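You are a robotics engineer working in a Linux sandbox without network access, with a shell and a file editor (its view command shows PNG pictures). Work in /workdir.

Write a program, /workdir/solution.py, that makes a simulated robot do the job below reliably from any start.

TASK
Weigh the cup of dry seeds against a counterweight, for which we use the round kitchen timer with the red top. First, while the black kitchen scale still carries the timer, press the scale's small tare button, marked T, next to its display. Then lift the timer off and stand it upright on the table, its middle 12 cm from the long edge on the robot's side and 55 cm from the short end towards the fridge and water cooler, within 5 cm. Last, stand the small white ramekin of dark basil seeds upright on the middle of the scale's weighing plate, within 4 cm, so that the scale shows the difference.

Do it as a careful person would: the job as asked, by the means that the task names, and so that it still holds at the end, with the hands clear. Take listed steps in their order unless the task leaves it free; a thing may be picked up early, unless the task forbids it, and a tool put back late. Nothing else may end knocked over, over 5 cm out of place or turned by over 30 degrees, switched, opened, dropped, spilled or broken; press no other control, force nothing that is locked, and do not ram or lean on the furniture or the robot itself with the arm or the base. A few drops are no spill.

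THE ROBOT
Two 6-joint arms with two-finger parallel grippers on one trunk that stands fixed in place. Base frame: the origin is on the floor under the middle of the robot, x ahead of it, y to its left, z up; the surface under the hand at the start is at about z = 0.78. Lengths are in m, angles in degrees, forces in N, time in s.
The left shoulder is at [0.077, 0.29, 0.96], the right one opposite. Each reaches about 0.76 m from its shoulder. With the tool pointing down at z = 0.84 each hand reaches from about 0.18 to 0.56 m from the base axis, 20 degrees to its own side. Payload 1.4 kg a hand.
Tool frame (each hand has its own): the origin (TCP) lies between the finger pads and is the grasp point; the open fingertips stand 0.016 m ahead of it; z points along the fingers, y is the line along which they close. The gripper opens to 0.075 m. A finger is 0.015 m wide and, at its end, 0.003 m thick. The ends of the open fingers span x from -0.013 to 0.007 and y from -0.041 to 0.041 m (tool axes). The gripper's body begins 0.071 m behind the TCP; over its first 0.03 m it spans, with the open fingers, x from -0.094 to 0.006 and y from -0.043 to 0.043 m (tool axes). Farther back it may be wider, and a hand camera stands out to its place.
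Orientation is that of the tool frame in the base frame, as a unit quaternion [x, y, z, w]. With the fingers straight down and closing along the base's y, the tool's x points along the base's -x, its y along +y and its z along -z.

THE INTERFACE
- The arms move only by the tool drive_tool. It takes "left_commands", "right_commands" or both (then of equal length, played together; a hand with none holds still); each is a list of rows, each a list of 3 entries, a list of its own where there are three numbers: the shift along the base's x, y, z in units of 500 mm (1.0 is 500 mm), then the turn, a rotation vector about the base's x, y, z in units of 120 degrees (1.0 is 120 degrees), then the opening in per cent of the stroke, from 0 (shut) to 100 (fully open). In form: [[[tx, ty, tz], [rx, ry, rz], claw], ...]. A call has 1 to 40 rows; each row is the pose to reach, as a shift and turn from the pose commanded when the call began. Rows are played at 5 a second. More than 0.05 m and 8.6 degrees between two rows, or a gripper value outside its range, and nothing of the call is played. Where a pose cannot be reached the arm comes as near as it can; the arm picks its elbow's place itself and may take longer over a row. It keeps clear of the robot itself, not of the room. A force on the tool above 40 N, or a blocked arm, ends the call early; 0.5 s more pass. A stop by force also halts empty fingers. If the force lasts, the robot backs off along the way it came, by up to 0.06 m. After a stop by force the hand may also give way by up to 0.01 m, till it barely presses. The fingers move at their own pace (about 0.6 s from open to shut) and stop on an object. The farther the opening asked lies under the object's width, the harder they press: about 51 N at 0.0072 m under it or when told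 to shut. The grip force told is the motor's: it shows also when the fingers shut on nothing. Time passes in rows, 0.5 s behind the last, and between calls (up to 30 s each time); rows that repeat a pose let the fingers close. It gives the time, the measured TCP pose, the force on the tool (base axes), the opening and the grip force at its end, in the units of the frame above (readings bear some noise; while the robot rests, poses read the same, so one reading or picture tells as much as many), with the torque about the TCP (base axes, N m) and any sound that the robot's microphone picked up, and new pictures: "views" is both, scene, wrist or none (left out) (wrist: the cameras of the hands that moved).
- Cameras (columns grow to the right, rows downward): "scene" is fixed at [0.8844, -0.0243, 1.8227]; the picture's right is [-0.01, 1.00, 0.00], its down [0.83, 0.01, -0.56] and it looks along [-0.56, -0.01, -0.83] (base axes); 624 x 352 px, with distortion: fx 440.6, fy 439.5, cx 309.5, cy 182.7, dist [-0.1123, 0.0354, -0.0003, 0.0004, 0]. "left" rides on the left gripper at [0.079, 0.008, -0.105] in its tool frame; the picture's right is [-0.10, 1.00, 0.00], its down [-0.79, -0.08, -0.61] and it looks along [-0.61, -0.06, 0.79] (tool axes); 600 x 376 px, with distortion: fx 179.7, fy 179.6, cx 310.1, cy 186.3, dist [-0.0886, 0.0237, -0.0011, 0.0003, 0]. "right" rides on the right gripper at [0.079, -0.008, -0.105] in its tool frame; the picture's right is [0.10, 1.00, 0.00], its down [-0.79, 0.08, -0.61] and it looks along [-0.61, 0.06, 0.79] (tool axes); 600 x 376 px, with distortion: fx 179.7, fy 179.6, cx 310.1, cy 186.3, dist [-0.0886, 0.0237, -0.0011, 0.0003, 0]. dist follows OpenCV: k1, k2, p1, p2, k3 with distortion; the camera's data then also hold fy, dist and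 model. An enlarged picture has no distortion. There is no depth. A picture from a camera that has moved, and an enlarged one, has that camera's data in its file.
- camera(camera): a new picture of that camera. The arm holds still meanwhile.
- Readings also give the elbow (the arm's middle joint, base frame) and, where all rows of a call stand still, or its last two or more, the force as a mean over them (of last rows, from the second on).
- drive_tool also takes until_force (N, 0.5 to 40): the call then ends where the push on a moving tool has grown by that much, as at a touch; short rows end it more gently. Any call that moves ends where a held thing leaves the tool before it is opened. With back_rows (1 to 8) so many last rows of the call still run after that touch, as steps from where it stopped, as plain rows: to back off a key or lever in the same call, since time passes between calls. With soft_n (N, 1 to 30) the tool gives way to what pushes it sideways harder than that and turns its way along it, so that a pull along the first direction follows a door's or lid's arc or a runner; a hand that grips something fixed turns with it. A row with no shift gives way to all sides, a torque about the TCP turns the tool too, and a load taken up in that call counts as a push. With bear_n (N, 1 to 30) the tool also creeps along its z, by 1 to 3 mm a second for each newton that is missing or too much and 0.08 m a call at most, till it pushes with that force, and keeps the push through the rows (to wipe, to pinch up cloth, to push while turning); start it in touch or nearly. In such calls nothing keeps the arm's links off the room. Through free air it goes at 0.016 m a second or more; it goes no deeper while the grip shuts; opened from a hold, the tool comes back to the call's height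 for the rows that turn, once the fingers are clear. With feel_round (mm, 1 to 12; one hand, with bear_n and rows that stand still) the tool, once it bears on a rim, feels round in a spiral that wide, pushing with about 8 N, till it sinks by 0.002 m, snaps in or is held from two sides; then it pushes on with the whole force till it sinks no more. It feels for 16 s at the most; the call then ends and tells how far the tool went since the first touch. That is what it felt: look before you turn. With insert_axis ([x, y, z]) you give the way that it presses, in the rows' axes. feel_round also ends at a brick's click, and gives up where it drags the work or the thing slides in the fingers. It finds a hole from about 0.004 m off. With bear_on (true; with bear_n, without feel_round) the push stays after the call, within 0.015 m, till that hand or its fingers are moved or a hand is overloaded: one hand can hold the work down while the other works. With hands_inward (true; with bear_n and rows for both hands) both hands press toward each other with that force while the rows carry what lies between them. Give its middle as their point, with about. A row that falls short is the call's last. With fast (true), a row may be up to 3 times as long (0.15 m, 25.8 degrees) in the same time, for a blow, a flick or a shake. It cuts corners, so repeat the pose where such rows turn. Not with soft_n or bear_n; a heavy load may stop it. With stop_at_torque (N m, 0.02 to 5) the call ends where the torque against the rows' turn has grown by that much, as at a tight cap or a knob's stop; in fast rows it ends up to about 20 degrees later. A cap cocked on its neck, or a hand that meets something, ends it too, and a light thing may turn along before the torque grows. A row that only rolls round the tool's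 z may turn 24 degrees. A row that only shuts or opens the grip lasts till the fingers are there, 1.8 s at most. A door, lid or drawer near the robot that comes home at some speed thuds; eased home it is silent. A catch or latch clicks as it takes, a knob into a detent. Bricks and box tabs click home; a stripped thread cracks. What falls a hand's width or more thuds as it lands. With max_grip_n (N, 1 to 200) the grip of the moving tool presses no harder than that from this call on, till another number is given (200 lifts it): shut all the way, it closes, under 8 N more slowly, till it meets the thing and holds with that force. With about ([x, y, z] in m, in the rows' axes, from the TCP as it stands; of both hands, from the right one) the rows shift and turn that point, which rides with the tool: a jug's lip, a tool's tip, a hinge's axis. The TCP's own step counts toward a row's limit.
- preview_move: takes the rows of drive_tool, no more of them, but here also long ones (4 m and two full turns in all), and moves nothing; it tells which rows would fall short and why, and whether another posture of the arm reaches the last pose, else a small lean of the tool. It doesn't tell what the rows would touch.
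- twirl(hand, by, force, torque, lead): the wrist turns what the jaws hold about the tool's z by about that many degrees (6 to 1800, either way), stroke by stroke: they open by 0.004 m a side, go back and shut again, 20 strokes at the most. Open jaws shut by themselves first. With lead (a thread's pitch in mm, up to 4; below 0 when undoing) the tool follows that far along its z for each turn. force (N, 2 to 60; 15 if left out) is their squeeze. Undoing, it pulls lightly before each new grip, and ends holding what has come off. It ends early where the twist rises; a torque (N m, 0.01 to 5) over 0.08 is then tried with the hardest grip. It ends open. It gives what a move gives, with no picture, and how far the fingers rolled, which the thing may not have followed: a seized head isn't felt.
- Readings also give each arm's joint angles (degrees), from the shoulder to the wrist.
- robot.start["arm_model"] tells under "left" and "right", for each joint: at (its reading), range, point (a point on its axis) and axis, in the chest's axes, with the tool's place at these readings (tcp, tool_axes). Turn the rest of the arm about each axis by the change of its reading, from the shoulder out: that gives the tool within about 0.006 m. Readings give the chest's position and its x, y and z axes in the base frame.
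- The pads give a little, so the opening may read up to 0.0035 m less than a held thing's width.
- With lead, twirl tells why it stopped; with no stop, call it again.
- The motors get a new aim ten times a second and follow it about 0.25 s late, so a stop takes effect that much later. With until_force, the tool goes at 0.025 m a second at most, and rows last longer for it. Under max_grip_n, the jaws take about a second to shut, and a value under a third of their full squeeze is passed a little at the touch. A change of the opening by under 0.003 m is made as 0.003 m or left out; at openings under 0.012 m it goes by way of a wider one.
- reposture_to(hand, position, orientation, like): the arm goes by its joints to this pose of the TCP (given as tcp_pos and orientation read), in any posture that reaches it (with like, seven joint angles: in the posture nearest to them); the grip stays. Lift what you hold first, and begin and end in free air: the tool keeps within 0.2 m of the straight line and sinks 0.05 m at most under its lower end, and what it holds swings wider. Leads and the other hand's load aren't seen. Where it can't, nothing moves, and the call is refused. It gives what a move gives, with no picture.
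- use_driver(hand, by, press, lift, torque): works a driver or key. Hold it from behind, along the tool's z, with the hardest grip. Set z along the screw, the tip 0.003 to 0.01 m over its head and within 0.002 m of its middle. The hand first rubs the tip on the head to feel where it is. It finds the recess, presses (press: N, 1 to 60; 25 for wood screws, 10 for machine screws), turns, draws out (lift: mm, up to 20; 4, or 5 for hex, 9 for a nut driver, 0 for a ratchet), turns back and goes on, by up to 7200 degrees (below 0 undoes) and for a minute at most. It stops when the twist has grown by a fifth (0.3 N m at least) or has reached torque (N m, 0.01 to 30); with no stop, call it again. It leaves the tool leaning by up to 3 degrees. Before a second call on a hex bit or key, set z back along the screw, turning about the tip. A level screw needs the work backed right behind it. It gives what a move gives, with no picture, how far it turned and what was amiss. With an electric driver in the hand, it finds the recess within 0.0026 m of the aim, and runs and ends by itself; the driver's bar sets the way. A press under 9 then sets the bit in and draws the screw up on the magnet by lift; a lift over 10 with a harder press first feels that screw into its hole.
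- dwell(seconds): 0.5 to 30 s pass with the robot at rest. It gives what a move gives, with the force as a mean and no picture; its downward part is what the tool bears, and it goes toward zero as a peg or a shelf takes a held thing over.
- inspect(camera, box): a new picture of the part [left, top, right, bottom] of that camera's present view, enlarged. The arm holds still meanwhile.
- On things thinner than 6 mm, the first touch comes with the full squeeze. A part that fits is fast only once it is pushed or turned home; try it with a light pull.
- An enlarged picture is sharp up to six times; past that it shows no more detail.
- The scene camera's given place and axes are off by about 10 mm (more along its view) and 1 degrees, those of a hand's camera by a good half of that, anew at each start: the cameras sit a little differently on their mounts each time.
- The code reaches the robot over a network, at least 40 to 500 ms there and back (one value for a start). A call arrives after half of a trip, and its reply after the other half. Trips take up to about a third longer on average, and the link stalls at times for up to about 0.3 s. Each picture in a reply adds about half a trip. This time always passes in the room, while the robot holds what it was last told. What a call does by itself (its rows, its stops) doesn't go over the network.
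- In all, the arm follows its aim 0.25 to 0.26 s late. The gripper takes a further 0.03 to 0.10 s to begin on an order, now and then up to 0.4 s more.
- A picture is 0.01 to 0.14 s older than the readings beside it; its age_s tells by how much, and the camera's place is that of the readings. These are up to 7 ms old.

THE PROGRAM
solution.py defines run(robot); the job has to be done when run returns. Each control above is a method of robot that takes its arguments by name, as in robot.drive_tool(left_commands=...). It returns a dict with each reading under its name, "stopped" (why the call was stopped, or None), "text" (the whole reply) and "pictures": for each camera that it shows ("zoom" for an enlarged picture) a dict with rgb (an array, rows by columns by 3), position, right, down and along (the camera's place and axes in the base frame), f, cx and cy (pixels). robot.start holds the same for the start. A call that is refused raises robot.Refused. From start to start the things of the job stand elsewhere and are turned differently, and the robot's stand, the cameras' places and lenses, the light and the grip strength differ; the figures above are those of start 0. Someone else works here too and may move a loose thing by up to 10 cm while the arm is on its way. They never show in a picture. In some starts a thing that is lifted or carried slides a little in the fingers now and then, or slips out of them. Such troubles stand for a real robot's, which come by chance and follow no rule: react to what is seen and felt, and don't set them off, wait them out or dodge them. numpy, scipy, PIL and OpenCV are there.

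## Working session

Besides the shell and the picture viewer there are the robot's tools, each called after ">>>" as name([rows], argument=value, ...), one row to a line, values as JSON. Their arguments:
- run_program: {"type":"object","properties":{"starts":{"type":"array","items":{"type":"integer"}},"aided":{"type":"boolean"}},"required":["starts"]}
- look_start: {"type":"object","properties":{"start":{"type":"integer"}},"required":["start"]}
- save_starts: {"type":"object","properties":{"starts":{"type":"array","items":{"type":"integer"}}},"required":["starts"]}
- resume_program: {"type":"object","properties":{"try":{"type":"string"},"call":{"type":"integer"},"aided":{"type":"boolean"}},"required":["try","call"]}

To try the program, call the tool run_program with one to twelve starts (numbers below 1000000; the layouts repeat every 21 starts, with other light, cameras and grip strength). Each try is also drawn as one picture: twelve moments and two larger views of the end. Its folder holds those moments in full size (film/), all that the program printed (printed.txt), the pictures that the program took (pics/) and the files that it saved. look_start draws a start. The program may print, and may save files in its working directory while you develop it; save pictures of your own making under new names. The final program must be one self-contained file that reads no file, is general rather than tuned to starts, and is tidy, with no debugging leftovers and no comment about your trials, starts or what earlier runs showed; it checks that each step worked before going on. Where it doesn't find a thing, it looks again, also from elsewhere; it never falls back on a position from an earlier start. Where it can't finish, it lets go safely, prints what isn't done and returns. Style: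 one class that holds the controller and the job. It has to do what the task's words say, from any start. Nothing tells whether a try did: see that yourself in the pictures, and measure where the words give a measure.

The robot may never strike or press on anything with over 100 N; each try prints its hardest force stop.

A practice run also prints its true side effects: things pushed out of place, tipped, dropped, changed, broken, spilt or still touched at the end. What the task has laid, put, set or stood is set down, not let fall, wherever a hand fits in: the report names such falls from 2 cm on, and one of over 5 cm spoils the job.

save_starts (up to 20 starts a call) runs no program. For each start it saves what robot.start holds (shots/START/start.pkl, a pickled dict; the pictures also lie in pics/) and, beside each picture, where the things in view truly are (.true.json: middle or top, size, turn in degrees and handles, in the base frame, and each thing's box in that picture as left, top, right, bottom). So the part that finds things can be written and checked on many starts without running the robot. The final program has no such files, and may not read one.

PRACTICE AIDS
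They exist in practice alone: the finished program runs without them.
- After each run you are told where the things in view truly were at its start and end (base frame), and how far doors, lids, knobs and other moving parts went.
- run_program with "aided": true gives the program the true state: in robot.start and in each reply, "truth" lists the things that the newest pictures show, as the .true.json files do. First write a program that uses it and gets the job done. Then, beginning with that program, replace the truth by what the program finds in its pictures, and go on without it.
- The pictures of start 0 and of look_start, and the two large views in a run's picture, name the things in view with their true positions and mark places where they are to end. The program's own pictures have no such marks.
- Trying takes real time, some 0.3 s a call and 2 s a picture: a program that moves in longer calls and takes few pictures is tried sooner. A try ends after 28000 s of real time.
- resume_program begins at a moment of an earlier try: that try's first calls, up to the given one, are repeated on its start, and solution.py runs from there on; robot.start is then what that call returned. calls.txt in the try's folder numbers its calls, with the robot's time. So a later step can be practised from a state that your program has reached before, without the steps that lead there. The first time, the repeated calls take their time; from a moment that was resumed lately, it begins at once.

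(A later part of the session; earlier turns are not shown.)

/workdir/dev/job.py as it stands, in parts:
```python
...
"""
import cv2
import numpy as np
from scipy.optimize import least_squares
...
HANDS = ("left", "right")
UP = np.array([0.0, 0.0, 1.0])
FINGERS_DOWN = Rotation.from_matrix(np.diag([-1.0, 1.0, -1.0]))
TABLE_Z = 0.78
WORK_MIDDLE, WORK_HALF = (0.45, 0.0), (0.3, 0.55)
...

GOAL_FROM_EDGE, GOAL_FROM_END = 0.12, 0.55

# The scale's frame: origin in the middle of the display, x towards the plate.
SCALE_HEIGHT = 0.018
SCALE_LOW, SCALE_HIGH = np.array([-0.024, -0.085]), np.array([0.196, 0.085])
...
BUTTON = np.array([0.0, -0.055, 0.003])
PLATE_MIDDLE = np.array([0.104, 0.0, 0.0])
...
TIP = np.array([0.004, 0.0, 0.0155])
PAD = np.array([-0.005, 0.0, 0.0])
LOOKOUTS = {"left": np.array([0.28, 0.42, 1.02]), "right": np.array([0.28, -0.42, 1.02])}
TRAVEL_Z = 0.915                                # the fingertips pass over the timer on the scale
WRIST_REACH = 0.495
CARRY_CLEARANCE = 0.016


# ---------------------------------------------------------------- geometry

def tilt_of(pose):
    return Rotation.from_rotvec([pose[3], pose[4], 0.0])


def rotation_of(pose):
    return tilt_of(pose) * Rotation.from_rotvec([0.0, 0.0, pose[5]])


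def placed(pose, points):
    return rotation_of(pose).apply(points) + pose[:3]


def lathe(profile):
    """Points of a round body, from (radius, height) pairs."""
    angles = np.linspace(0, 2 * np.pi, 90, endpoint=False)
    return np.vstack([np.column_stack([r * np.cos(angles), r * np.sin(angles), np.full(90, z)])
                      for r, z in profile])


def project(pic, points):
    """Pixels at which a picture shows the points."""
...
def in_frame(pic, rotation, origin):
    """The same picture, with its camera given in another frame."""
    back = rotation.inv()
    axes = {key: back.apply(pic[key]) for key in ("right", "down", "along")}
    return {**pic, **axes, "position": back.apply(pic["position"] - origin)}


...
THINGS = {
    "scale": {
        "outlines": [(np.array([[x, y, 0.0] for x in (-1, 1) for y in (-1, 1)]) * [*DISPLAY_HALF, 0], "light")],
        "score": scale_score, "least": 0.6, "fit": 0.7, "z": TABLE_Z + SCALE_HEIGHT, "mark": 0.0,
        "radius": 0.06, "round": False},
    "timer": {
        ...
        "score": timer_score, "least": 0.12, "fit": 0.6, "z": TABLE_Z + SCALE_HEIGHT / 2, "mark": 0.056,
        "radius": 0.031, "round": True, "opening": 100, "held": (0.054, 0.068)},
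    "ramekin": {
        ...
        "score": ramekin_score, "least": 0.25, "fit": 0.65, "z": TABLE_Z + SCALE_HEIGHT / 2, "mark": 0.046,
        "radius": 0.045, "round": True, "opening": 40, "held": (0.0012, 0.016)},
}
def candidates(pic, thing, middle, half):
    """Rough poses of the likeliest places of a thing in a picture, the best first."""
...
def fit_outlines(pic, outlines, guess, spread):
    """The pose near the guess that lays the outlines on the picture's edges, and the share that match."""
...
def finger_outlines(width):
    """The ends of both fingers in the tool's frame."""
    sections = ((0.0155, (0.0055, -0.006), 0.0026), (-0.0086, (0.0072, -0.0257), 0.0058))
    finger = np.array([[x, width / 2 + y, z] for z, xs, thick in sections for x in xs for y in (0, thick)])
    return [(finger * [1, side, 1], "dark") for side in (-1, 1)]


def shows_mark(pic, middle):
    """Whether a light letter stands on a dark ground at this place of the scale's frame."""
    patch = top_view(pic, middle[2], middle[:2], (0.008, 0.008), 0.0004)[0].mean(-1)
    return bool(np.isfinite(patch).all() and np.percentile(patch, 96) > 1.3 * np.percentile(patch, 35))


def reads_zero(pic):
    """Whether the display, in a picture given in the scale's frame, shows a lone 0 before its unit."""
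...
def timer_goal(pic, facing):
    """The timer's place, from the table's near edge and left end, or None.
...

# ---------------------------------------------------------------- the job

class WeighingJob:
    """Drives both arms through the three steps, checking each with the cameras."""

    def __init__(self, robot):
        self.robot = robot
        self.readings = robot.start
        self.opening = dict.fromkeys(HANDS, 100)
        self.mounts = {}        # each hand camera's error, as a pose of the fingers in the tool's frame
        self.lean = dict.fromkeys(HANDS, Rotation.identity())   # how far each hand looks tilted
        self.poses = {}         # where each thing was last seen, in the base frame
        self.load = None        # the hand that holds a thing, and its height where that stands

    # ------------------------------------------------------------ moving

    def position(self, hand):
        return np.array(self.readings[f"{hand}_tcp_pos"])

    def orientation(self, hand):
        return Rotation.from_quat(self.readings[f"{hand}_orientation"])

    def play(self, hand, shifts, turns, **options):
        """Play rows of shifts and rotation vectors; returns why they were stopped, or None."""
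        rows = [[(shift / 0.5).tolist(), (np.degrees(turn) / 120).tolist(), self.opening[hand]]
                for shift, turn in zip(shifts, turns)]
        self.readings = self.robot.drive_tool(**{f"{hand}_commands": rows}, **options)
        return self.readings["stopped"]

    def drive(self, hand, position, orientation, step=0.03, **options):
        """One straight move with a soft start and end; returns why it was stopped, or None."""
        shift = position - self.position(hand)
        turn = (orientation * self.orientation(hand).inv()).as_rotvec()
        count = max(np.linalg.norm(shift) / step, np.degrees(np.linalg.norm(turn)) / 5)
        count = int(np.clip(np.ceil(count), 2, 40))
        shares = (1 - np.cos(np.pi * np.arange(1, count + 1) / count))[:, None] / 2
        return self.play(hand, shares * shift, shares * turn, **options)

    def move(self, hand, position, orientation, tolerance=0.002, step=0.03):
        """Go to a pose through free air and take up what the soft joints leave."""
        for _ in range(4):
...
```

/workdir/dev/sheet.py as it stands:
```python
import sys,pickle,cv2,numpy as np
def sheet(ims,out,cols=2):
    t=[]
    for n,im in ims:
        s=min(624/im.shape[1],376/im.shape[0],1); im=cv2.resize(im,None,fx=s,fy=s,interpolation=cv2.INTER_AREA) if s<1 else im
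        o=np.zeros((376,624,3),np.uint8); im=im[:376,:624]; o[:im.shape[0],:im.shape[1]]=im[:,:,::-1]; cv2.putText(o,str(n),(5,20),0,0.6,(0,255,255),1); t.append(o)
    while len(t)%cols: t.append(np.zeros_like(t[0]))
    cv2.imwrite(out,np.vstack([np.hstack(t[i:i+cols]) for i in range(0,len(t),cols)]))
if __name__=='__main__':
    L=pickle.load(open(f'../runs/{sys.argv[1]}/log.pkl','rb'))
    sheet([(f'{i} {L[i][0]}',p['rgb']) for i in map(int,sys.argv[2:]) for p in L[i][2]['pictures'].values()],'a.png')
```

View /workdir/dev/a.png

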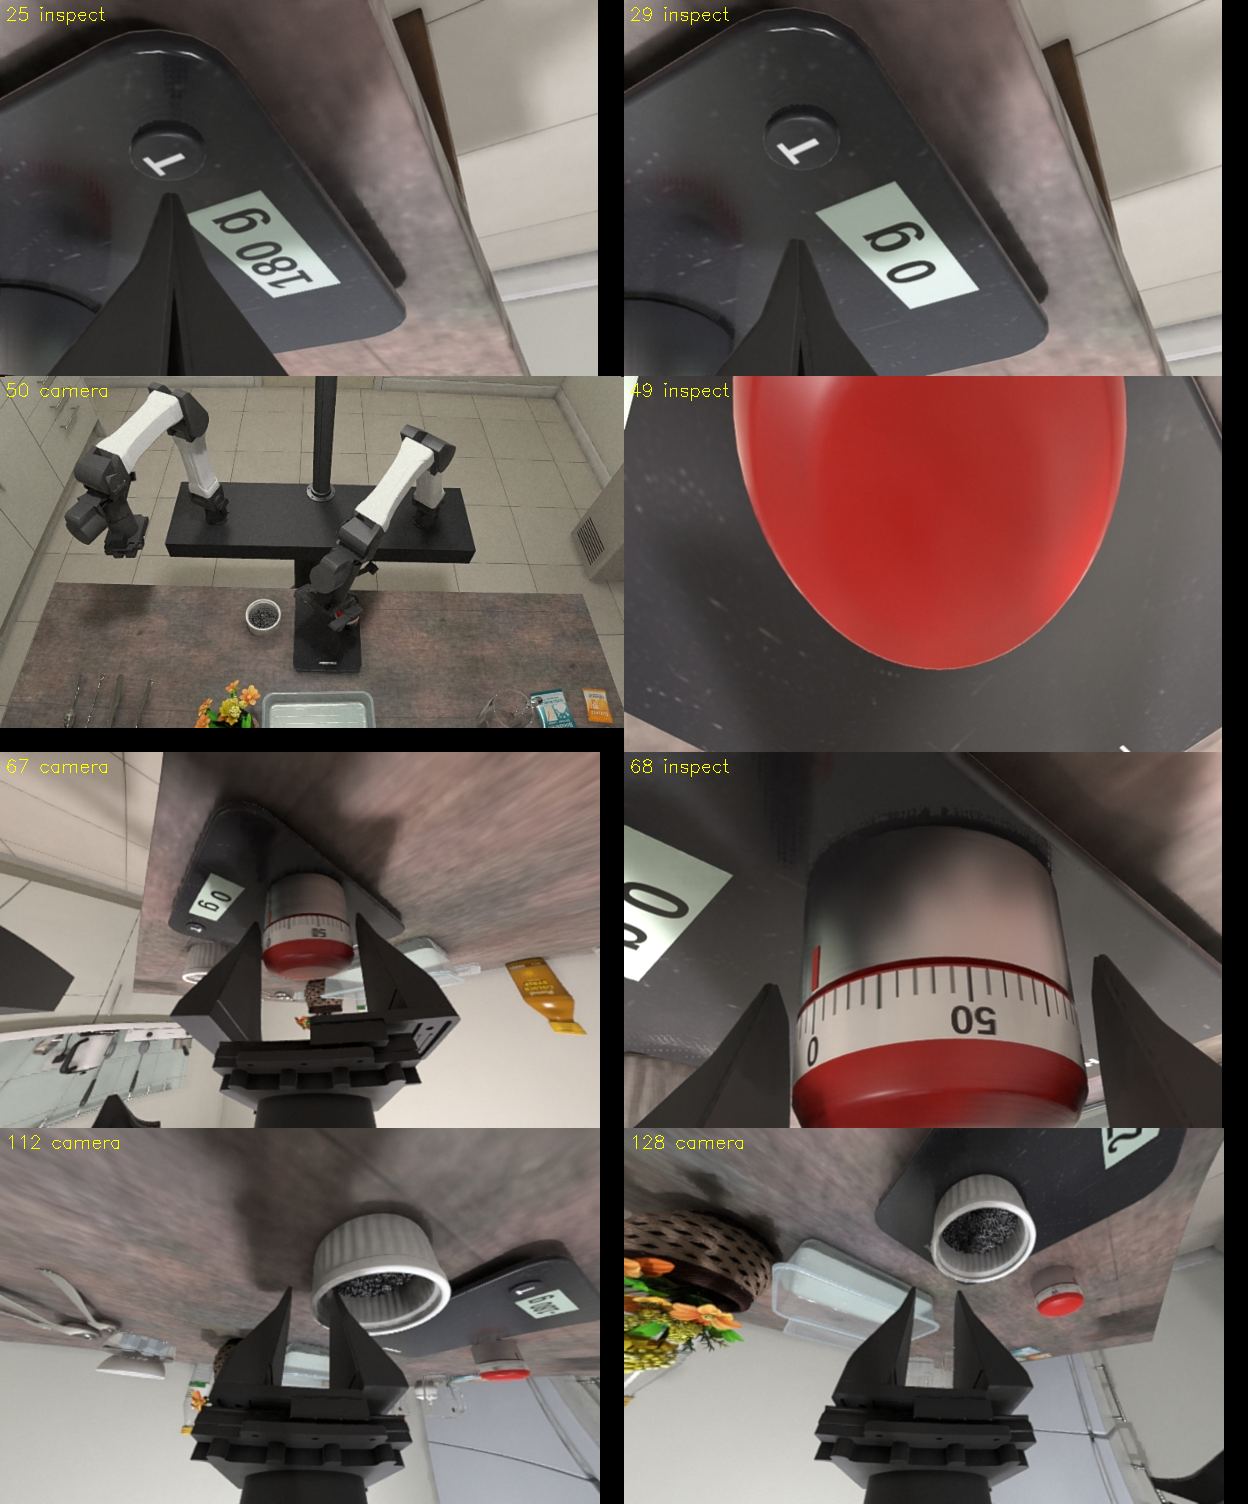

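```bash
cd /workdir/dev; cp job.py job_v1.py; python3 - <<'E'
s=open('job.py').read()
a=s.index('# ---------------------------------------------------------------- the job')
head=s[:a]
head=head.replace('WRIST_REACH = 0.495\n','WRIST_REACH = 0.515\n')
head=head.replace('''CARRY_CLEARANCE = 0.016
''','''CARRY_CLEARANCE = 0.016
LEAN_LIMIT = 0.14                               # a greater seeming tilt is the thing's, not the hand's

STEPS = {"scale": "pressing the tare button", "timer": "standing the timer at its place on the table",
         "ramekin": "standing the ramekin on the middle of the plate"}
''')
head=head.replace('''def lathe(profile):''','''def tilted(pose, tilt, pivot):
    """The pose after a small tilt about a point."""
    return np.r_[pivot + tilt.apply(pose[:3] - pivot), (tilt * tilt_of(pose)).as_rotvec()[:2], pose[5]]


def apart(one, other):
    """The level distance between two places."""
    return np.linalg.norm(one[:2] - other[:2])


def lathe(profile):''')
head=head.replace('''"radius": 0.031, "round": True, "opening": 100, "held": (0.054, 0.068)},''','''"radius": 0.031, "round": True, "opening": 100, "held": (0.054, 0.068), "hover": 0.064},''')
head=head.replace('''"radius": 0.045, "round": True, "opening": 40, "held": (0.0012, 0.016)},''','''"radius": 0.045, "round": True, "opening": 40, "held": (0.0012, 0.016), "hover": 0.036},''')
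body='''# ---------------------------------------------------------------- the job

class Trouble(Exception):
    """A step didn't work out."""


class WeighingJob:
    """Drives both arms through the three steps, checking each with the cameras."""

    def __init__(self, robot):
        self.robot = robot
        self.readings = robot.start
        self.opening = dict.fromkeys(HANDS, 100)
        self.mounts = {}                # each hand camera's error, as the fingers' pose in the tool's frame
        self.lean = dict.fromkeys(HANDS, Rotation.identity())   # how tilted level things look to a hand
        self.scene_error = np.zeros(3)  # how far off the scene camera sees things
        self.poses = {}                 # where each thing was last seen, in the base frame
        self.load = None                # the hand that holds a thing, and that thing
        self.undone = list(STEPS)

    # ------------------------------------------------------------ moving

    def position(self, hand):
        return np.array(self.readings[f"{hand}_tcp_pos"])

    def orientation(self, hand):
        return Rotation.from_quat(self.readings[f"{hand}_orientation"])

    def play(self, hand, shifts, turns, **options):
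        """Play rows of shifts and rotation vectors; returns why they were stopped, or None."""
        rows = [[(shift / 0.5).tolist(), (np.degrees(turn) / 120).tolist(), self.opening[hand]]
                for shift, turn in zip(shifts, turns)]
        self.readings = self.robot.drive_tool(**{f"{hand}_commands": rows}, **options)
        return self.readings["stopped"]

    def drive(self, hand, position, orientation, step=0.03, **options):
        """One straight move with a soft start and end; returns why it was stopped, or None."""
        shift = position - self.position(hand)
        turn = (orientation * self.orientation(hand).inv()).as_rotvec()
        count = max(np.linalg.norm(shift) / step, np.degrees(np.linalg.norm(turn)) / 5)
        count = int(np.clip(np.ceil(count), 2, 40))
        shares = (1 - np.cos(np.pi * np.arange(1, count + 1) / count))[:, None] / 2
        return self.play(hand, shares * shift, shares * turn, **options)

    def move(self, hand, position, orientation, tolerance, step=0.03):
        """Go to a pose through free air and take up what the soft joints leave."""
        for _ in range(4):
            if (np.linalg.norm(position - self.position(hand)) < tolerance
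                    and (orientation * self.orientation(hand).inv()).magnitude() < 10 * tolerance):
                return
            stopped = self.drive(hand, position, orientation, step)
            if stopped:
                raise Trouble(f"the {hand} hand was {stopped}")

    def grip(self, hand, opening):
        if opening != self.opening[hand]:
            self.opening[hand] = opening
            self.play(hand, np.zeros((3, 3)), np.zeros((3, 3)))

    def rise(self, hand):
        position = self.position(hand)
        if position[2] < TRAVEL_Z - 0.015:
            self.move(hand, np.r_[position[:2], TRAVEL_Z], self.orientation(hand), 0.012, 0.015)

    def park(self, hand, shift=(0, 0, 0)):
        self.rise(hand)
        self.move(hand, LOOKOUTS[hand] + shift, FINGERS_DOWN, 0.015)

    def clear_hands(self):
        for hand in HANDS:
            self.park(hand)

    def shoulder(self, hand):
        """The arm's upright axis, at the height of its shoulder."""
        joint = self.robot.start["arm_model"][hand]["point"][0]
        return np.array(self.robot.start["chest position"]) + [joint[0], joint[1], 0.0]

    def stance(self, hand, spot, slant):
        """Fingers down, slanted away from the shoulder and closing across the arm."""
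        out = spot[:2] - self.shoulder(hand)[:2]
        return Rotation.from_euler("ZY", [np.arctan2(out[1], out[0]), -np.radians(slant)]) * FINGERS_DOWN

    def choose_hand(self, spots, attempt):
        """The hand nearer to the spots, and a slant that reaches them; it differs between attempts."""
        hand = min(HANDS, key=lambda h: max(apart(spot, self.shoulder(h)) for spot in spots))
        arm = self.robot.start["arm_model"][hand]
        wrist = np.array(arm["tool_axes"]) @ (np.array(arm["point"][4]) - arm["tcp"])
        for slant in range(25 + 5 * (attempt % 3), 41):
            wrists = [np.r_[spot[:2], TRAVEL_Z] + self.stance(hand, spot, slant).apply(wrist) for spot in spots]
            if np.linalg.norm(wrists - self.shoulder(hand), axis=1).max() < WRIST_REACH:
                break
        return hand, slant

    # ------------------------------------------------------------ seeing

    def corrected(self, camera, pic):
        """A picture with the known errors of its camera's place taken out."""
        if camera == "scene":
            return in_frame(pic, Rotation.identity(), self.scene_error)
        if camera not in self.mounts:
            return pic
        tool, origin = self.orientation(camera), self.position(camera)
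        error = tool * rotation_of(self.mounts[camera]) * tool.inv()
        return in_frame(pic, error, origin + tool.apply(self.mounts[camera][:3]) - error.apply(origin))

    def picture(self, camera):
        return self.corrected(camera, self.robot.camera(camera=camera)["pictures"][camera])

    def enlarge(self, camera, wide, points):
        """An enlarged picture of the part of a wide one that shows the points."""
        pixels, size = project(wide, points), np.array(wide["rgb"].shape[1::-1])
        low = np.clip(pixels.min(0), 0, size - 40)
        high = np.clip(pixels.max(0), low + 40, size)
        reply = self.robot.inspect(camera=camera, box=[int(v) for v in (*low, *high)])
        return self.corrected(camera, reply["pictures"]["zoom"])

    def calibrate(self, hand):
        """Measure how a hand's camera sits, by the open fingers that it shows."""
        for shift in OTHER_VIEWS:
            self.park(hand, shift)
            tool, origin = self.orientation(hand), self.position(hand)
            span = tool.apply([[x, y, 0.01] for x in (-0.035, 0.025) for y in (-0.06, 0.06)]) + origin
            pic = in_frame(self.enlarge(hand, self.picture(hand), span), tool, origin)
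            mount, share = fit_outlines(pic, finger_outlines(self.readings[f"{hand}_width"]),
                                        np.zeros(6), np.repeat([0.006, 0.012], 3))
            if share > 0.52:
                self.mounts[hand] = mount
                return
        raise Trouble(f"the {hand} camera doesn't show its fingers")

    def measure(self, camera, name, wide, guess):
        """A thing's pose near the guess as the camera sees it, and the enlarged picture; or None."""
        thing = THINGS[name]
        span = lathe([(thing["radius"] + 0.02, z) for z in (0.0, 1.2 * thing["mark"])])
        close = self.enlarge(camera, wide, placed(guess, span))
        slack = 0.02 if camera == "scene" else 0.05
        spread = np.array([0.03, 0.03, 0.02, slack, slack, 1e-4 if thing["round"] else 0.2])
        pose, share = fit_outlines(close, thing["outlines"], guess, spread)
        if share < thing["fit"] or tilt_of(pose).magnitude() > 0.6:
            return None
        if name == "scale" and not shows_mark(in_frame(close, rotation_of(pose), pose[:3]), BUTTON):
            return None
        return pose, close

    def search(self, camera, name, wide, area=(WORK_MIDDLE, WORK_HALF)):
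        """Measure the first of a picture's likely places that shows the thing."""
        for guess in candidates(wide, THINGS[name], *area):
            seen = self.measure(camera, name, wide, guess)
            if seen:
                return seen
        return None

    def search_near(self, hand, name):
        return self.search(hand, name, self.picture(hand), (self.poses[name][:2], (0.15, 0.15)))

    def follow(self, hand, name):
        """Measure a thing where the hand's camera should see it."""
        guess = tilted(self.poses[name], self.lean[hand], self.position(hand))
        return self.measure(hand, name, self.picture(hand), guess)

    def remember(self, camera, name, pose, standing=True):
        """Keep a sighting. A standing thing is level, so a small seeming tilt is the hand's own."""
        if camera in HANDS:
            if standing and (tilt_of(pose) * self.lean[camera].inv()).magnitude() < LEAN_LIMIT:
                self.lean[camera] = tilt_of(pose)
            pose = tilted(pose, self.lean[camera].inv(), self.position(camera))
        elif tilt_of(pose).magnitude() < LEAN_LIMIT:
            pose = pose * [1, 1, 1, 0, 0, 1]
        self.poses[name] = pose
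        return pose

    def hand_views(self):
        """Bring one hand's camera after the other to several places over the table."""
        for hand in self.mounts:
            for shift in OTHER_VIEWS:
                self.park(hand, shift)
                yield hand
            self.park(hand)

    def find(self, name):
        """Search the table for a thing, with the scene camera and, failing that, with the hands'."""
        for camera in chain(["scene"], self.hand_views(), ["scene"]):
            seen = self.search(camera, name, self.picture(camera))
            if seen:
                return self.remember(camera, name, seen[0])
        raise Trouble(f"the {name} isn't to be seen standing")

    def on_scale(self, spot, margin=0.0):
        local = rotation_of(self.poses["scale"]).inv().apply(spot[:3] - self.poses["scale"][:3])[:2]
        return bool(np.linalg.norm(local - np.clip(local, SCALE_LOW, SCALE_HIGH)) <= margin)

    # ------------------------------------------------------------ handling things

    def aim(self, hand, name, slant):
        """The hand's pose that puts its tips on the button, or its pads on the thing."""
        pose = self.poses[name]
        if name == "scale":
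            reach, contact = Rotation.from_rotvec(pose[5] * UP).apply(BUTTON), TIP
        elif name == "timer":
            reach, contact = 0.029 * UP, PAD
        else:
            outward = self.stance(hand, pose, slant).apply([0, 1 if hand == "left" else -1, 0])
            reach, contact = 0.0423 * outward + 0.04 * UP, PAD
        spot = pose[:3] + tilt_of(pose).apply(reach)
        stance = tilt_of(pose) * self.stance(hand, spot, slant)
        return spot - stance.apply(contact), self.lean[hand] * stance

    def home_in(self, hand, name, slant, heights):
        """Come down over a thing through these heights, looking at each; ends lined up at the last."""
        level = -1
        for _ in range(12):
            target, orientation = self.aim(hand, name, slant)
            if apart(target, self.position(hand)) > 0.02:
                level = -1
                self.rise(hand)
            if level < 0:
                self.move(hand, np.r_[target[:2], TRAVEL_Z], orientation, 0.008)
                seen = self.search_near(hand, name) or self.follow(hand, name)
            else:
                self.move(hand, target + heights[level] * UP, orientation, 0.003)
                seen = self.follow(hand, name) or self.search_near(hand, name)
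            if not seen:
                raise Trouble(f"the {name} isn't where it was")
            self.remember(hand, name, seen[0])
            off = apart(self.aim(hand, name, slant)[0], self.position(hand))
            if level == len(heights) - 1 and off < 0.003:
                return
            if off < (0.02 if level < 0 else 0.008):
                level = min(level + 1, len(heights) - 1)
        raise Trouble(f"the hand couldn't be lined up with the {name}")

    def holds(self, hand, name):
        low, high = THINGS[name]["held"]
        return low < self.readings[f"{hand}_width"] < high

    def pick(self, hand, name, slant):
        """Take hold of a thing where it stands."""
        self.grip(hand, THINGS[name]["opening"])
        self.home_in(hand, name, slant, [THINGS[name]["hover"]])
        for _ in range(4):
            self.drive(hand, *self.aim(hand, name, slant), 0.008, until_force=10)
            seen = self.follow(hand, name)
            if not seen:
                raise Trouble(f"the {name} isn't where it was")
            self.remember(hand, name, seen[0], standing=False)
            off = self.aim(hand, name, slant)[0] - self.position(hand)
            if np.linalg.norm(off) < 0.005 or np.linalg.norm(off[:2]) > 0.012:
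                break
        if np.linalg.norm(off) > 0.009:
            raise Trouble(f"the fingers didn't get round the {name}")
        self.grip(hand, 0)
        self.load = hand, name
        if not self.holds(hand, name):
            raise Trouble(f"the fingers shut without the {name}")

    def route(self, name, goal):
        """Places for the thing's base that keep it just clear of the table, the scale and the other thing."""
        start, radius = self.poses[name][:3], THINGS[name]["radius"] + 0.025
        other = "timer" if name == "ramekin" else "ramekin"
        table = start[2] - SCALE_HEIGHT * self.on_scale(start)
        spots = np.linspace(start, goal, 41)
        for spot in spots:
            spot[2] = table + CARRY_CLEARANCE + SCALE_HEIGHT * self.on_scale(spot, radius)
            if apart(spot, self.poses[other]) < radius + THINGS[other]["radius"] - 0.015:
                spot[2] = table + CARRY_CLEARANCE + 1.1 * THINGS[other]["mark"] + SCALE_HEIGHT
        corners = [spots[0]]
        for one, following in zip(spots, spots[1:]):
            if one[2] != following[2]:
                lower = min(one, following, key=lambda spot: spot[2])
                corners += [np.r_[lower[:2], one[2]], np.r_[lower[:2], following[2]]]
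        return corners + [spots[-1]], np.r_[goal[:2], table + SCALE_HEIGHT * self.on_scale(goal)]

    def carry(self, hand, name, slant, goal):
        """Carry the held thing low to the goal and lower it till it rests, watching how it hangs."""
        corners, end = self.route(name, goal)
        upright = tilt_of(self.poses[name]).inv() * self.lean[hand].inv() * self.orientation(hand)
        first = self.stance(hand, self.poses[name], slant)
        hanging = self.orientation(hand).inv().apply(self.lean[hand].apply(self.poses[name][:3] - self.position(hand)))
        lean = self.lean[hand]

        def holding_at(spot):
            turn = self.stance(hand, spot, slant) * first.inv()
            return spot - (turn * upright).apply(hanging), turn * lean * upright

        for corner in corners:
            self.move(hand, *holding_at(corner), 0.005, 0.012)
            if not self.holds(hand, name):
                raise Trouble(f"the {name} slipped out of the fingers")
            tool, origin = self.orientation(hand), self.position(hand)
            guess = np.r_[origin + tool.apply(hanging), (tool * upright.inv()).as_rotvec()[:2], 0.0]
            seen = self.measure(hand, name, self.picture(hand), guess)
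            if seen:
                hanging = tool.inv().apply(seen[0][:3] - origin)
        self.touch_down(hand, *holding_at(end))

    def touch_down(self, hand, position, orientation):
        """Lower the held thing till it rests, about at this pose of the hand."""
        for _ in range(3):
            self.drive(hand, position - 0.014 * UP, orientation, 0.004, until_force=6)
            if self.position(hand)[2] < position[2] + 0.005:
                return

    def let_go(self):
        if self.load:
            hand, name = self.load
            self.grip(hand, THINGS[name]["opening"])
            self.load = None

    def set_down(self):
        """Stand whatever is still held on what lies under it, and let go."""
        if self.load and self.holds(*self.load):
            hand = self.load[0]
            self.touch_down(hand, np.r_[self.position(hand)[:2], TABLE_Z + 0.03], self.orientation(hand))
        self.let_go()

    def bring(self, name, goal, attempt):
        hand, slant = self.choose_hand([self.poses[name], goal], attempt)
        self.pick(hand, name, slant)
        self.carry(hand, name, slant, goal)
        self.let_go()

    # ------------------------------------------------------------ the steps

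    def shows_zero(self, seen):
        return bool(seen) and reads_zero(in_frame(seen[1], rotation_of(seen[0]), seen[0][:3]))

    def press_tare(self, attempt):
        """Press the T button with shut fingertips; returns whether the display then shows zero."""
        hand, slant = self.choose_hand([placed(self.poses["scale"], BUTTON)], attempt)
        force = min(10 + 4 * attempt, 28)
        self.grip(hand, 0)
        self.home_in(hand, "scale", slant, [0.035, 0.01])
        target, orientation = self.aim(hand, "scale", slant)
        self.drive(hand, target - (0.01 + 0.0015 * force) * UP, orientation, 0.003, until_force=force)
        self.move(hand, target + 0.04 * UP, orientation, 0.01)
        zero = self.shows_zero(self.follow(hand, "scale"))
        self.park(hand)
        seen = self.search("scene", "scale", self.picture("scene"))
        if seen and apart(seen[0], self.poses["scale"]) < 0.06:
            self.scene_error += seen[0][:3] - self.poses["scale"][:3]
        return zero or self.shows_zero(seen)

    def tare(self, attempt):
        """Zero the scale while it carries the timer; returns whether that is done."""
        scale, timer = self.find("scale"), self.find("timer")
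        if not self.on_scale(timer) or apart(timer, placed(scale, BUTTON)) < 0.07:
            self.find("ramekin")
            self.bring("timer", placed(scale, PLATE_MIDDLE), attempt)
            return False
        if self.press_tare(attempt) and self.find("scale") is not None and self.on_scale(self.find("timer")):
            self.undone.remove("scale")
            return True
        return False

    def measure_goal(self):
        """The timer's place in the base frame. The scale's display levels the view of the table."""
        for hand in self.hand_views():
            wide = self.picture(hand)
            seen = self.search(hand, "scale", wide, (self.poses["scale"][:2], (0.15, 0.15)))
            if seen:
                goal = timer_goal(in_frame(wide, rotation_of(seen[0]), seen[0][:3]), -seen[0][5])
                if goal is not None:
                    return placed(self.poses["scale"], goal)
        raise Trouble("the table's edges aren't to be seen")

    def arrange(self, spot, attempt):
        """Bring the first thing that isn't at its place there; returns whether both already are."""
        goals = {"timer": spot, "ramekin": placed(self.find("scale"), PLATE_MIDDLE)}
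        poses = {name: self.find(name) for name in goals}
        self.undone = [name for name, pose in poses.items()
                       if apart(pose, goals[name]) > TOLERANCE or tilt_of(pose).magnitude() > LEAN_LIMIT]
        if self.undone:
            self.clear_hands()
            self.bring(self.undone[0], goals[self.undone[0]], attempt)
        return not self.undone

    def persist(self, step, attempts):
        """Repeat a step, each time from clear hands, till it reports that all is done."""
        troubles = 0
        for _ in range(attempts):
            try:
                self.clear_hands()
                if step(troubles):
                    return
            except Trouble as trouble:
                print(f"Looking again: {trouble}.")
                troubles += 1
                self.set_down()
        raise Trouble("it didn't work in several attempts")

    def run(self):
        try:
            for hand in HANDS:
                self.calibrate(hand)
            self.persist(self.tare, 7)
            spot = self.measure_goal()
            self.persist(lambda attempt: self.arrange(spot, attempt), 12)
            self.clear_hands()
            print("Done: the scale is tared, the timer stands at its place and the ramekin on the plate.")
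        except (Trouble, self.robot.Refused) as trouble:
            print(f"Giving up: {trouble}. Not done: {'; '.join(STEPS[name] for name in self.undone)}.")
            self.set_down()
            self.clear_hands()


def run(robot):
    WeighingJob(robot).run()
'''
head=head.replace('import cv2\n','from itertools import chain\n\nimport cv2\n')
head=head.replace('TRAVEL_Z = 0.915 ','OTHER_VIEWS = ([0, 0, 0], [0.04, 0.12, -0.03], [0.04, -0.14, -0.03], [-0.05, 0, 0])\nTRAVEL_Z = 0.915 ')
head=head.replace('GOAL_FROM_EDGE, GOAL_FROM_END = 0.12, 0.55\n','GOAL_FROM_EDGE, GOAL_FROM_END = 0.12, 0.55\nTOLERANCE = 0.025\n')
open('job.py','w').write(head+body)
E
cat > footer.py <<'E'


# ---- practice logging
import pickle as _pickle, traceback as _tb
_run = run
class _Log:
    def __init__(s, r): s.r = r; s.start = r.start; s.Refused = r.Refused; s.log = [('start', {}, r.start)]; s.lines = []; s.fits = []
    def __getattr__(s, n):
        def f(**k):
            rep = getattr(s.r, n)(**k); s.log.append((n, k, rep))
            who = '<'.join(x.name for x in _tb.extract_stack()[-2:-9:-1] if x.name not in ('play', 'run', 'drive', 'persist', 'arrange', '<lambda>', 'bring', 'enlarge', 'picture', 'measure', '<dictcomp>', 'f'))
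            if n == 'drive_tool':
                h = 'left' if 'left_commands' in k else 'right'; rows = k[h + '_commands']
                tr = ' '.join('%s%s t%s' % (t['name'][-5:-3], t['centre'], t.get('tilt')) for t in rep.get('truth', []) if t['name'] in ('kitchen timer', 'ramekin'))
                extra = [l[:60] for l in rep['text'].split('\n') if 'reach' in l or 'heard' in l]
                st = rep['stopped'] or ''
                st = 'TOUCH' if 'as was asked' in st else st
                s.lines.append(('%d t%.1f %s %s d%s p%s F%s w%.4f g%.0f %s %s %s' % (len(s.log) - 1, rep['time'], who, h[0], (np.array(rows[-1][0]) * 500).round(1).tolist(), rep[h + '_tcp_pos'], rep[h + '_wrist_force'], rep[h + '_width'], rep[h + '_grasp_force'], tr, st, extra or '')).replace(', ', ' '))
            elif n == 'inspect': s.lines.append('%d %s %s' % (len(s.log) - 1, k.get('camera'), who))
            return rep
        return f
def run(robot):
    r = _Log(robot); g = globals(); fo = g['fit_outlines']; tg = g['timer_goal']; rz = g['reads_zero']; sm = g['shows_mark']
    def fit(pic, o, guess, spread):
        v, q = fo(pic, o, guess, spread); nm = [n for n in THINGS if THINGS[n]['outlines'] is o] or ['fingers']
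        r.fits.append((len(r.log) - 1, nm[0], pic, guess, spread, v, q, r.lines[-1]))
        r.lines[-1] += (' %s %s %s q%.2f guess %s' % (nm[0], v[:3].round(4).tolist(), np.degrees(v[3:]).round(1).tolist(), q, guess[:3].round(3).tolist())).replace(', ', ' '); return v, q
    def wrap(f):
        def w(*a):
            x = f(*a); r.lines[-1] += ' %s=%s' % (f.__name__, x); return x
        return w
    g.update(fit_outlines=fit, timer_goal=wrap(tg), reads_zero=wrap(rz), shows_mark=wrap(sm))
    try: _run(r)
    finally:
        g.update(fit_outlines=fo, timer_goal=tg, reads_zero=rz, shows_mark=sm)
        open('trace.txt', 'w').write('\n'.join(r.lines) + '\n'); _pickle.dump((r.log, r.fits), open('log.pkl', 'wb'))
E
sed -i "s/    L=pickle.load(open(f'..\/runs\/{sys.argv\[1\]}\/log.pkl','rb'))/    L=pickle.load(open(f'..\/runs\/{sys.argv[1]}\/log.pkl','rb'))[0]/" sheet.py
cd ..; cat dev/job.py dev/footer.py > solution.py; python3 -c "import solution"; du -sh runs/005_start0; df -h . | tail -1
```

```text
63M	runs/005_start0
/dev/vda        252G  1.8G   80G   3% /
```

>>> run_program(starts=[1,2,3], aided=true)

```text
start 1: the program ran to its end; ended at 120 s after 124 calls; force stops 0; side effects: none; picture: runs/006_start1/film.png
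truly, at the start (base frame, m): kitchen scale tare button middle [0.349, -0.035, 0.799], slid to -0.0 (shut 0.0, open 0.002); kitchen timer middle [0.453, 0.02, 0.815], turned -90.0 degrees; table front strip top [0.425, 0.0, 0.78], turned -90.0 degrees; ramekin middle [0.448, -0.242, 0.803], turned 60.0 degrees; kitchen scale pan top [0.453, 0.02, 0.798], turned -90.0 degrees; dial middle [0.453, 0.02, 0.846], turned to 0.0 degrees (shut 0.0, open 355.0); kitchen scale middle [0.435, 0.02, 0.789], turned -90.0 degrees; artificial flower bunch middle [0.694, -0.193, 0.877], turned -90.0 degrees; woven flower basket middle [0.707, -0.185, 0.826], turned -90.0 degrees; clear plastic tub middle [0.7, 0.0, 0.812], turned -88.0 degrees; coconut jelly middle [0.699, 0.0, 0.79]
truly, at the end (base frame, m): kitchen scale tare button middle [0.349, -0.035, 0.799], slid to -0.0 (shut 0.0, open 0.002); kitchen timer middle [0.415, 0.197, 0.797], turned -75.0 degrees; table front strip top [0.425, 0.0, 0.78], turned -90.0 degrees; ramekin middle [0.456, 0.025, 0.821], turned 87.0 degrees; kitchen scale pan top [0.453, 0.02, 0.798], turned -90.0 degrees; dial middle [0.415, 0.197, 0.828], turned to 0.0 degrees (shut 0.0, open 355.0); glass mug middle [0.662, 0.432, 0.846], turned 110.0 degrees
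truly, parts that move: kitchen scale tare button slides from 0 (shut) to 2 (open) mm: -0 at the start, -0 to 0.9 on the way, -0 at the end; dial turns from 0 (shut) to 355 (open) degrees: 0 at the start, 0 to 0 on the way, 0 at the end
Done: the scale is tared, the timer stands at its place and the ramekin on the plate.

start 2: the program ran to its end; ended at 122 s after 122 calls; force stops 0; side effects: none; picture: runs/006_start2/film.png
truly, at the start (base frame, m): kitchen scale tare button middle [0.299, -0.135, 0.799], slid to -0.0 (shut 0.0, open 0.002); kitchen timer middle [0.403, -0.08, 0.815], turned -90.0 degrees; table front strip top [0.375, -0.1, 0.78], turned -90.0 degrees; ramekin middle [0.435, -0.321, 0.803], turned -87.0 degrees; kitchen scale pan top [0.403, -0.08, 0.798], turned -90.0 degrees; dial middle [0.403, -0.08, 0.846], turned to 0.0 degrees (shut 0.0, open 355.0); kitchen scale middle [0.385, -0.08, 0.789], turned -90.0 degrees; artificial flower bunch middle [0.644, -0.293, 0.877], turned -90.0 degrees; woven flower basket middle [0.657, -0.285, 0.826], turned -90.0 degrees; clear plastic tub middle [0.65, -0.1, 0.812], turned -88.0 degrees; coconut jelly middle [0.649, -0.1, 0.79]
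truly, at the end (base frame, m): kitchen scale tare button middle [0.299, -0.135, 0.799], slid to -0.0 (shut 0.0, open 0.002); kitchen timer middle [0.374, 0.108, 0.797], turned -73.0 degrees; table front strip top [0.375, -0.1, 0.78], turned -90.0 degrees; ramekin middle [0.409, -0.075, 0.821], turned -54.0 degrees; kitchen scale pan top [0.403, -0.08, 0.798], turned -90.0 degrees; dial middle [0.374, 0.108, 0.828], turned to 0.0 degrees (shut 0.0, open 355.0); glass mug middle [0.612, 0.332, 0.846], turned 110.0 degrees; milk powder sachet middle [0.59, 0.47, 0.786], turned -82.0 degrees; artificial flower bunch middle [0.644, -0.293, 0.877], turned -90.0 degrees; orange drink sachet middle [0.57, 0.59, 0.784], turned -96.0 degrees; kitchen scale middle [0.385, -0.08, 0.789], turned -90.0 degrees; milk powder sachet tear strip middle [0.647, 0.478, 0.784], turned -82.0 degrees; orange drink sachet tear strip middle [0.612, 0.586, 0.784], turned -96.0 degrees; woven flower basket middle [0.657, -0.285, 0.826], turned -90.0 degrees
truly, parts that move: kitchen scale tare button slides from 0 (shut) to 2 (open) mm: -0 at the start, -0 to 1.1 on the way, -0 at the end; dial turns from 0 (shut) to 355 (open) degrees: 0 at the start, 0 to 0 on the way, 0 at the end
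Done: the scale is tared, the timer stands at its place and the ramekin on the plate.

start 3: the program ran to its end; ended at 134 s after 123 calls; force stops 0; side effects: none; picture: runs/006_start3/film.png
truly, at the start (base frame, m): kitchen scale tare button middle [0.299, -0.085, 0.799], slid to -0.0 (shut 0.0, open 0.002); kitchen timer middle [0.403, -0.03, 0.815], turned -90.0 degrees; table front strip top [0.375, -0.05, 0.78], turned -90.0 degrees; ramekin middle [0.447, -0.234, 0.803], turned -24.0 degrees; kitchen scale pan top [0.403, -0.03, 0.798], turned -90.0 degrees; dial middle [0.403, -0.03, 0.846], turned to 0.0 degrees (shut 0.0, open 355.0); kitchen scale middle [0.385, -0.03, 0.789], turned -90.0 degrees; artificial flower bunch middle [0.644, -0.243, 0.877], turned -90.0 degrees; woven flower basket middle [0.657, -0.235, 0.826], turned -90.0 degrees; clear plastic tub middle [0.65, -0.05, 0.812], turned -88.0 degrees; coconut jelly middle [0.649, -0.05, 0.79]
truly, at the end (base frame, m): kitchen scale tare button middle [0.299, -0.085, 0.799], slid to -0.0 (shut 0.0, open 0.002); kitchen timer middle [0.374, 0.157, 0.797], turned -75.0 degrees; table front strip top [0.375, -0.05, 0.78], turned -90.0 degrees; ramekin middle [0.404, -0.024, 0.821], turned 2.0 degrees; kitchen scale pan top [0.403, -0.03, 0.798], turned -90.0 degrees; dial middle [0.374, 0.157, 0.828], turned to 0.2 degrees (shut 0.0, open 355.0); glass mug middle [0.612, 0.382, 0.846], turned 110.0 degrees; milk powder sachet middle [0.59, 0.52, 0.786], turned -82.0 degrees; artificial flower bunch middle [0.644, -0.243, 0.877], turned -90.0 degrees; orange drink sachet middle [0.57, 0.64, 0.784], turned -96.0 degrees; spoon middle [0.62, -0.47, 0.789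], turned -4.0 degrees
truly, parts that move: kitchen scale tare button slides from 0 (shut) to 2 (open) mm: -0 at the start, -0 to 0.3 on the way, -0 at the end; dial turns from 0 (shut) to 355 (open) degrees: 0 at the start, 0 to 0.2 on the way, 0.2 at the end
Done: the scale is tared, the timer stands at its place and the ramekin on the plate.
```

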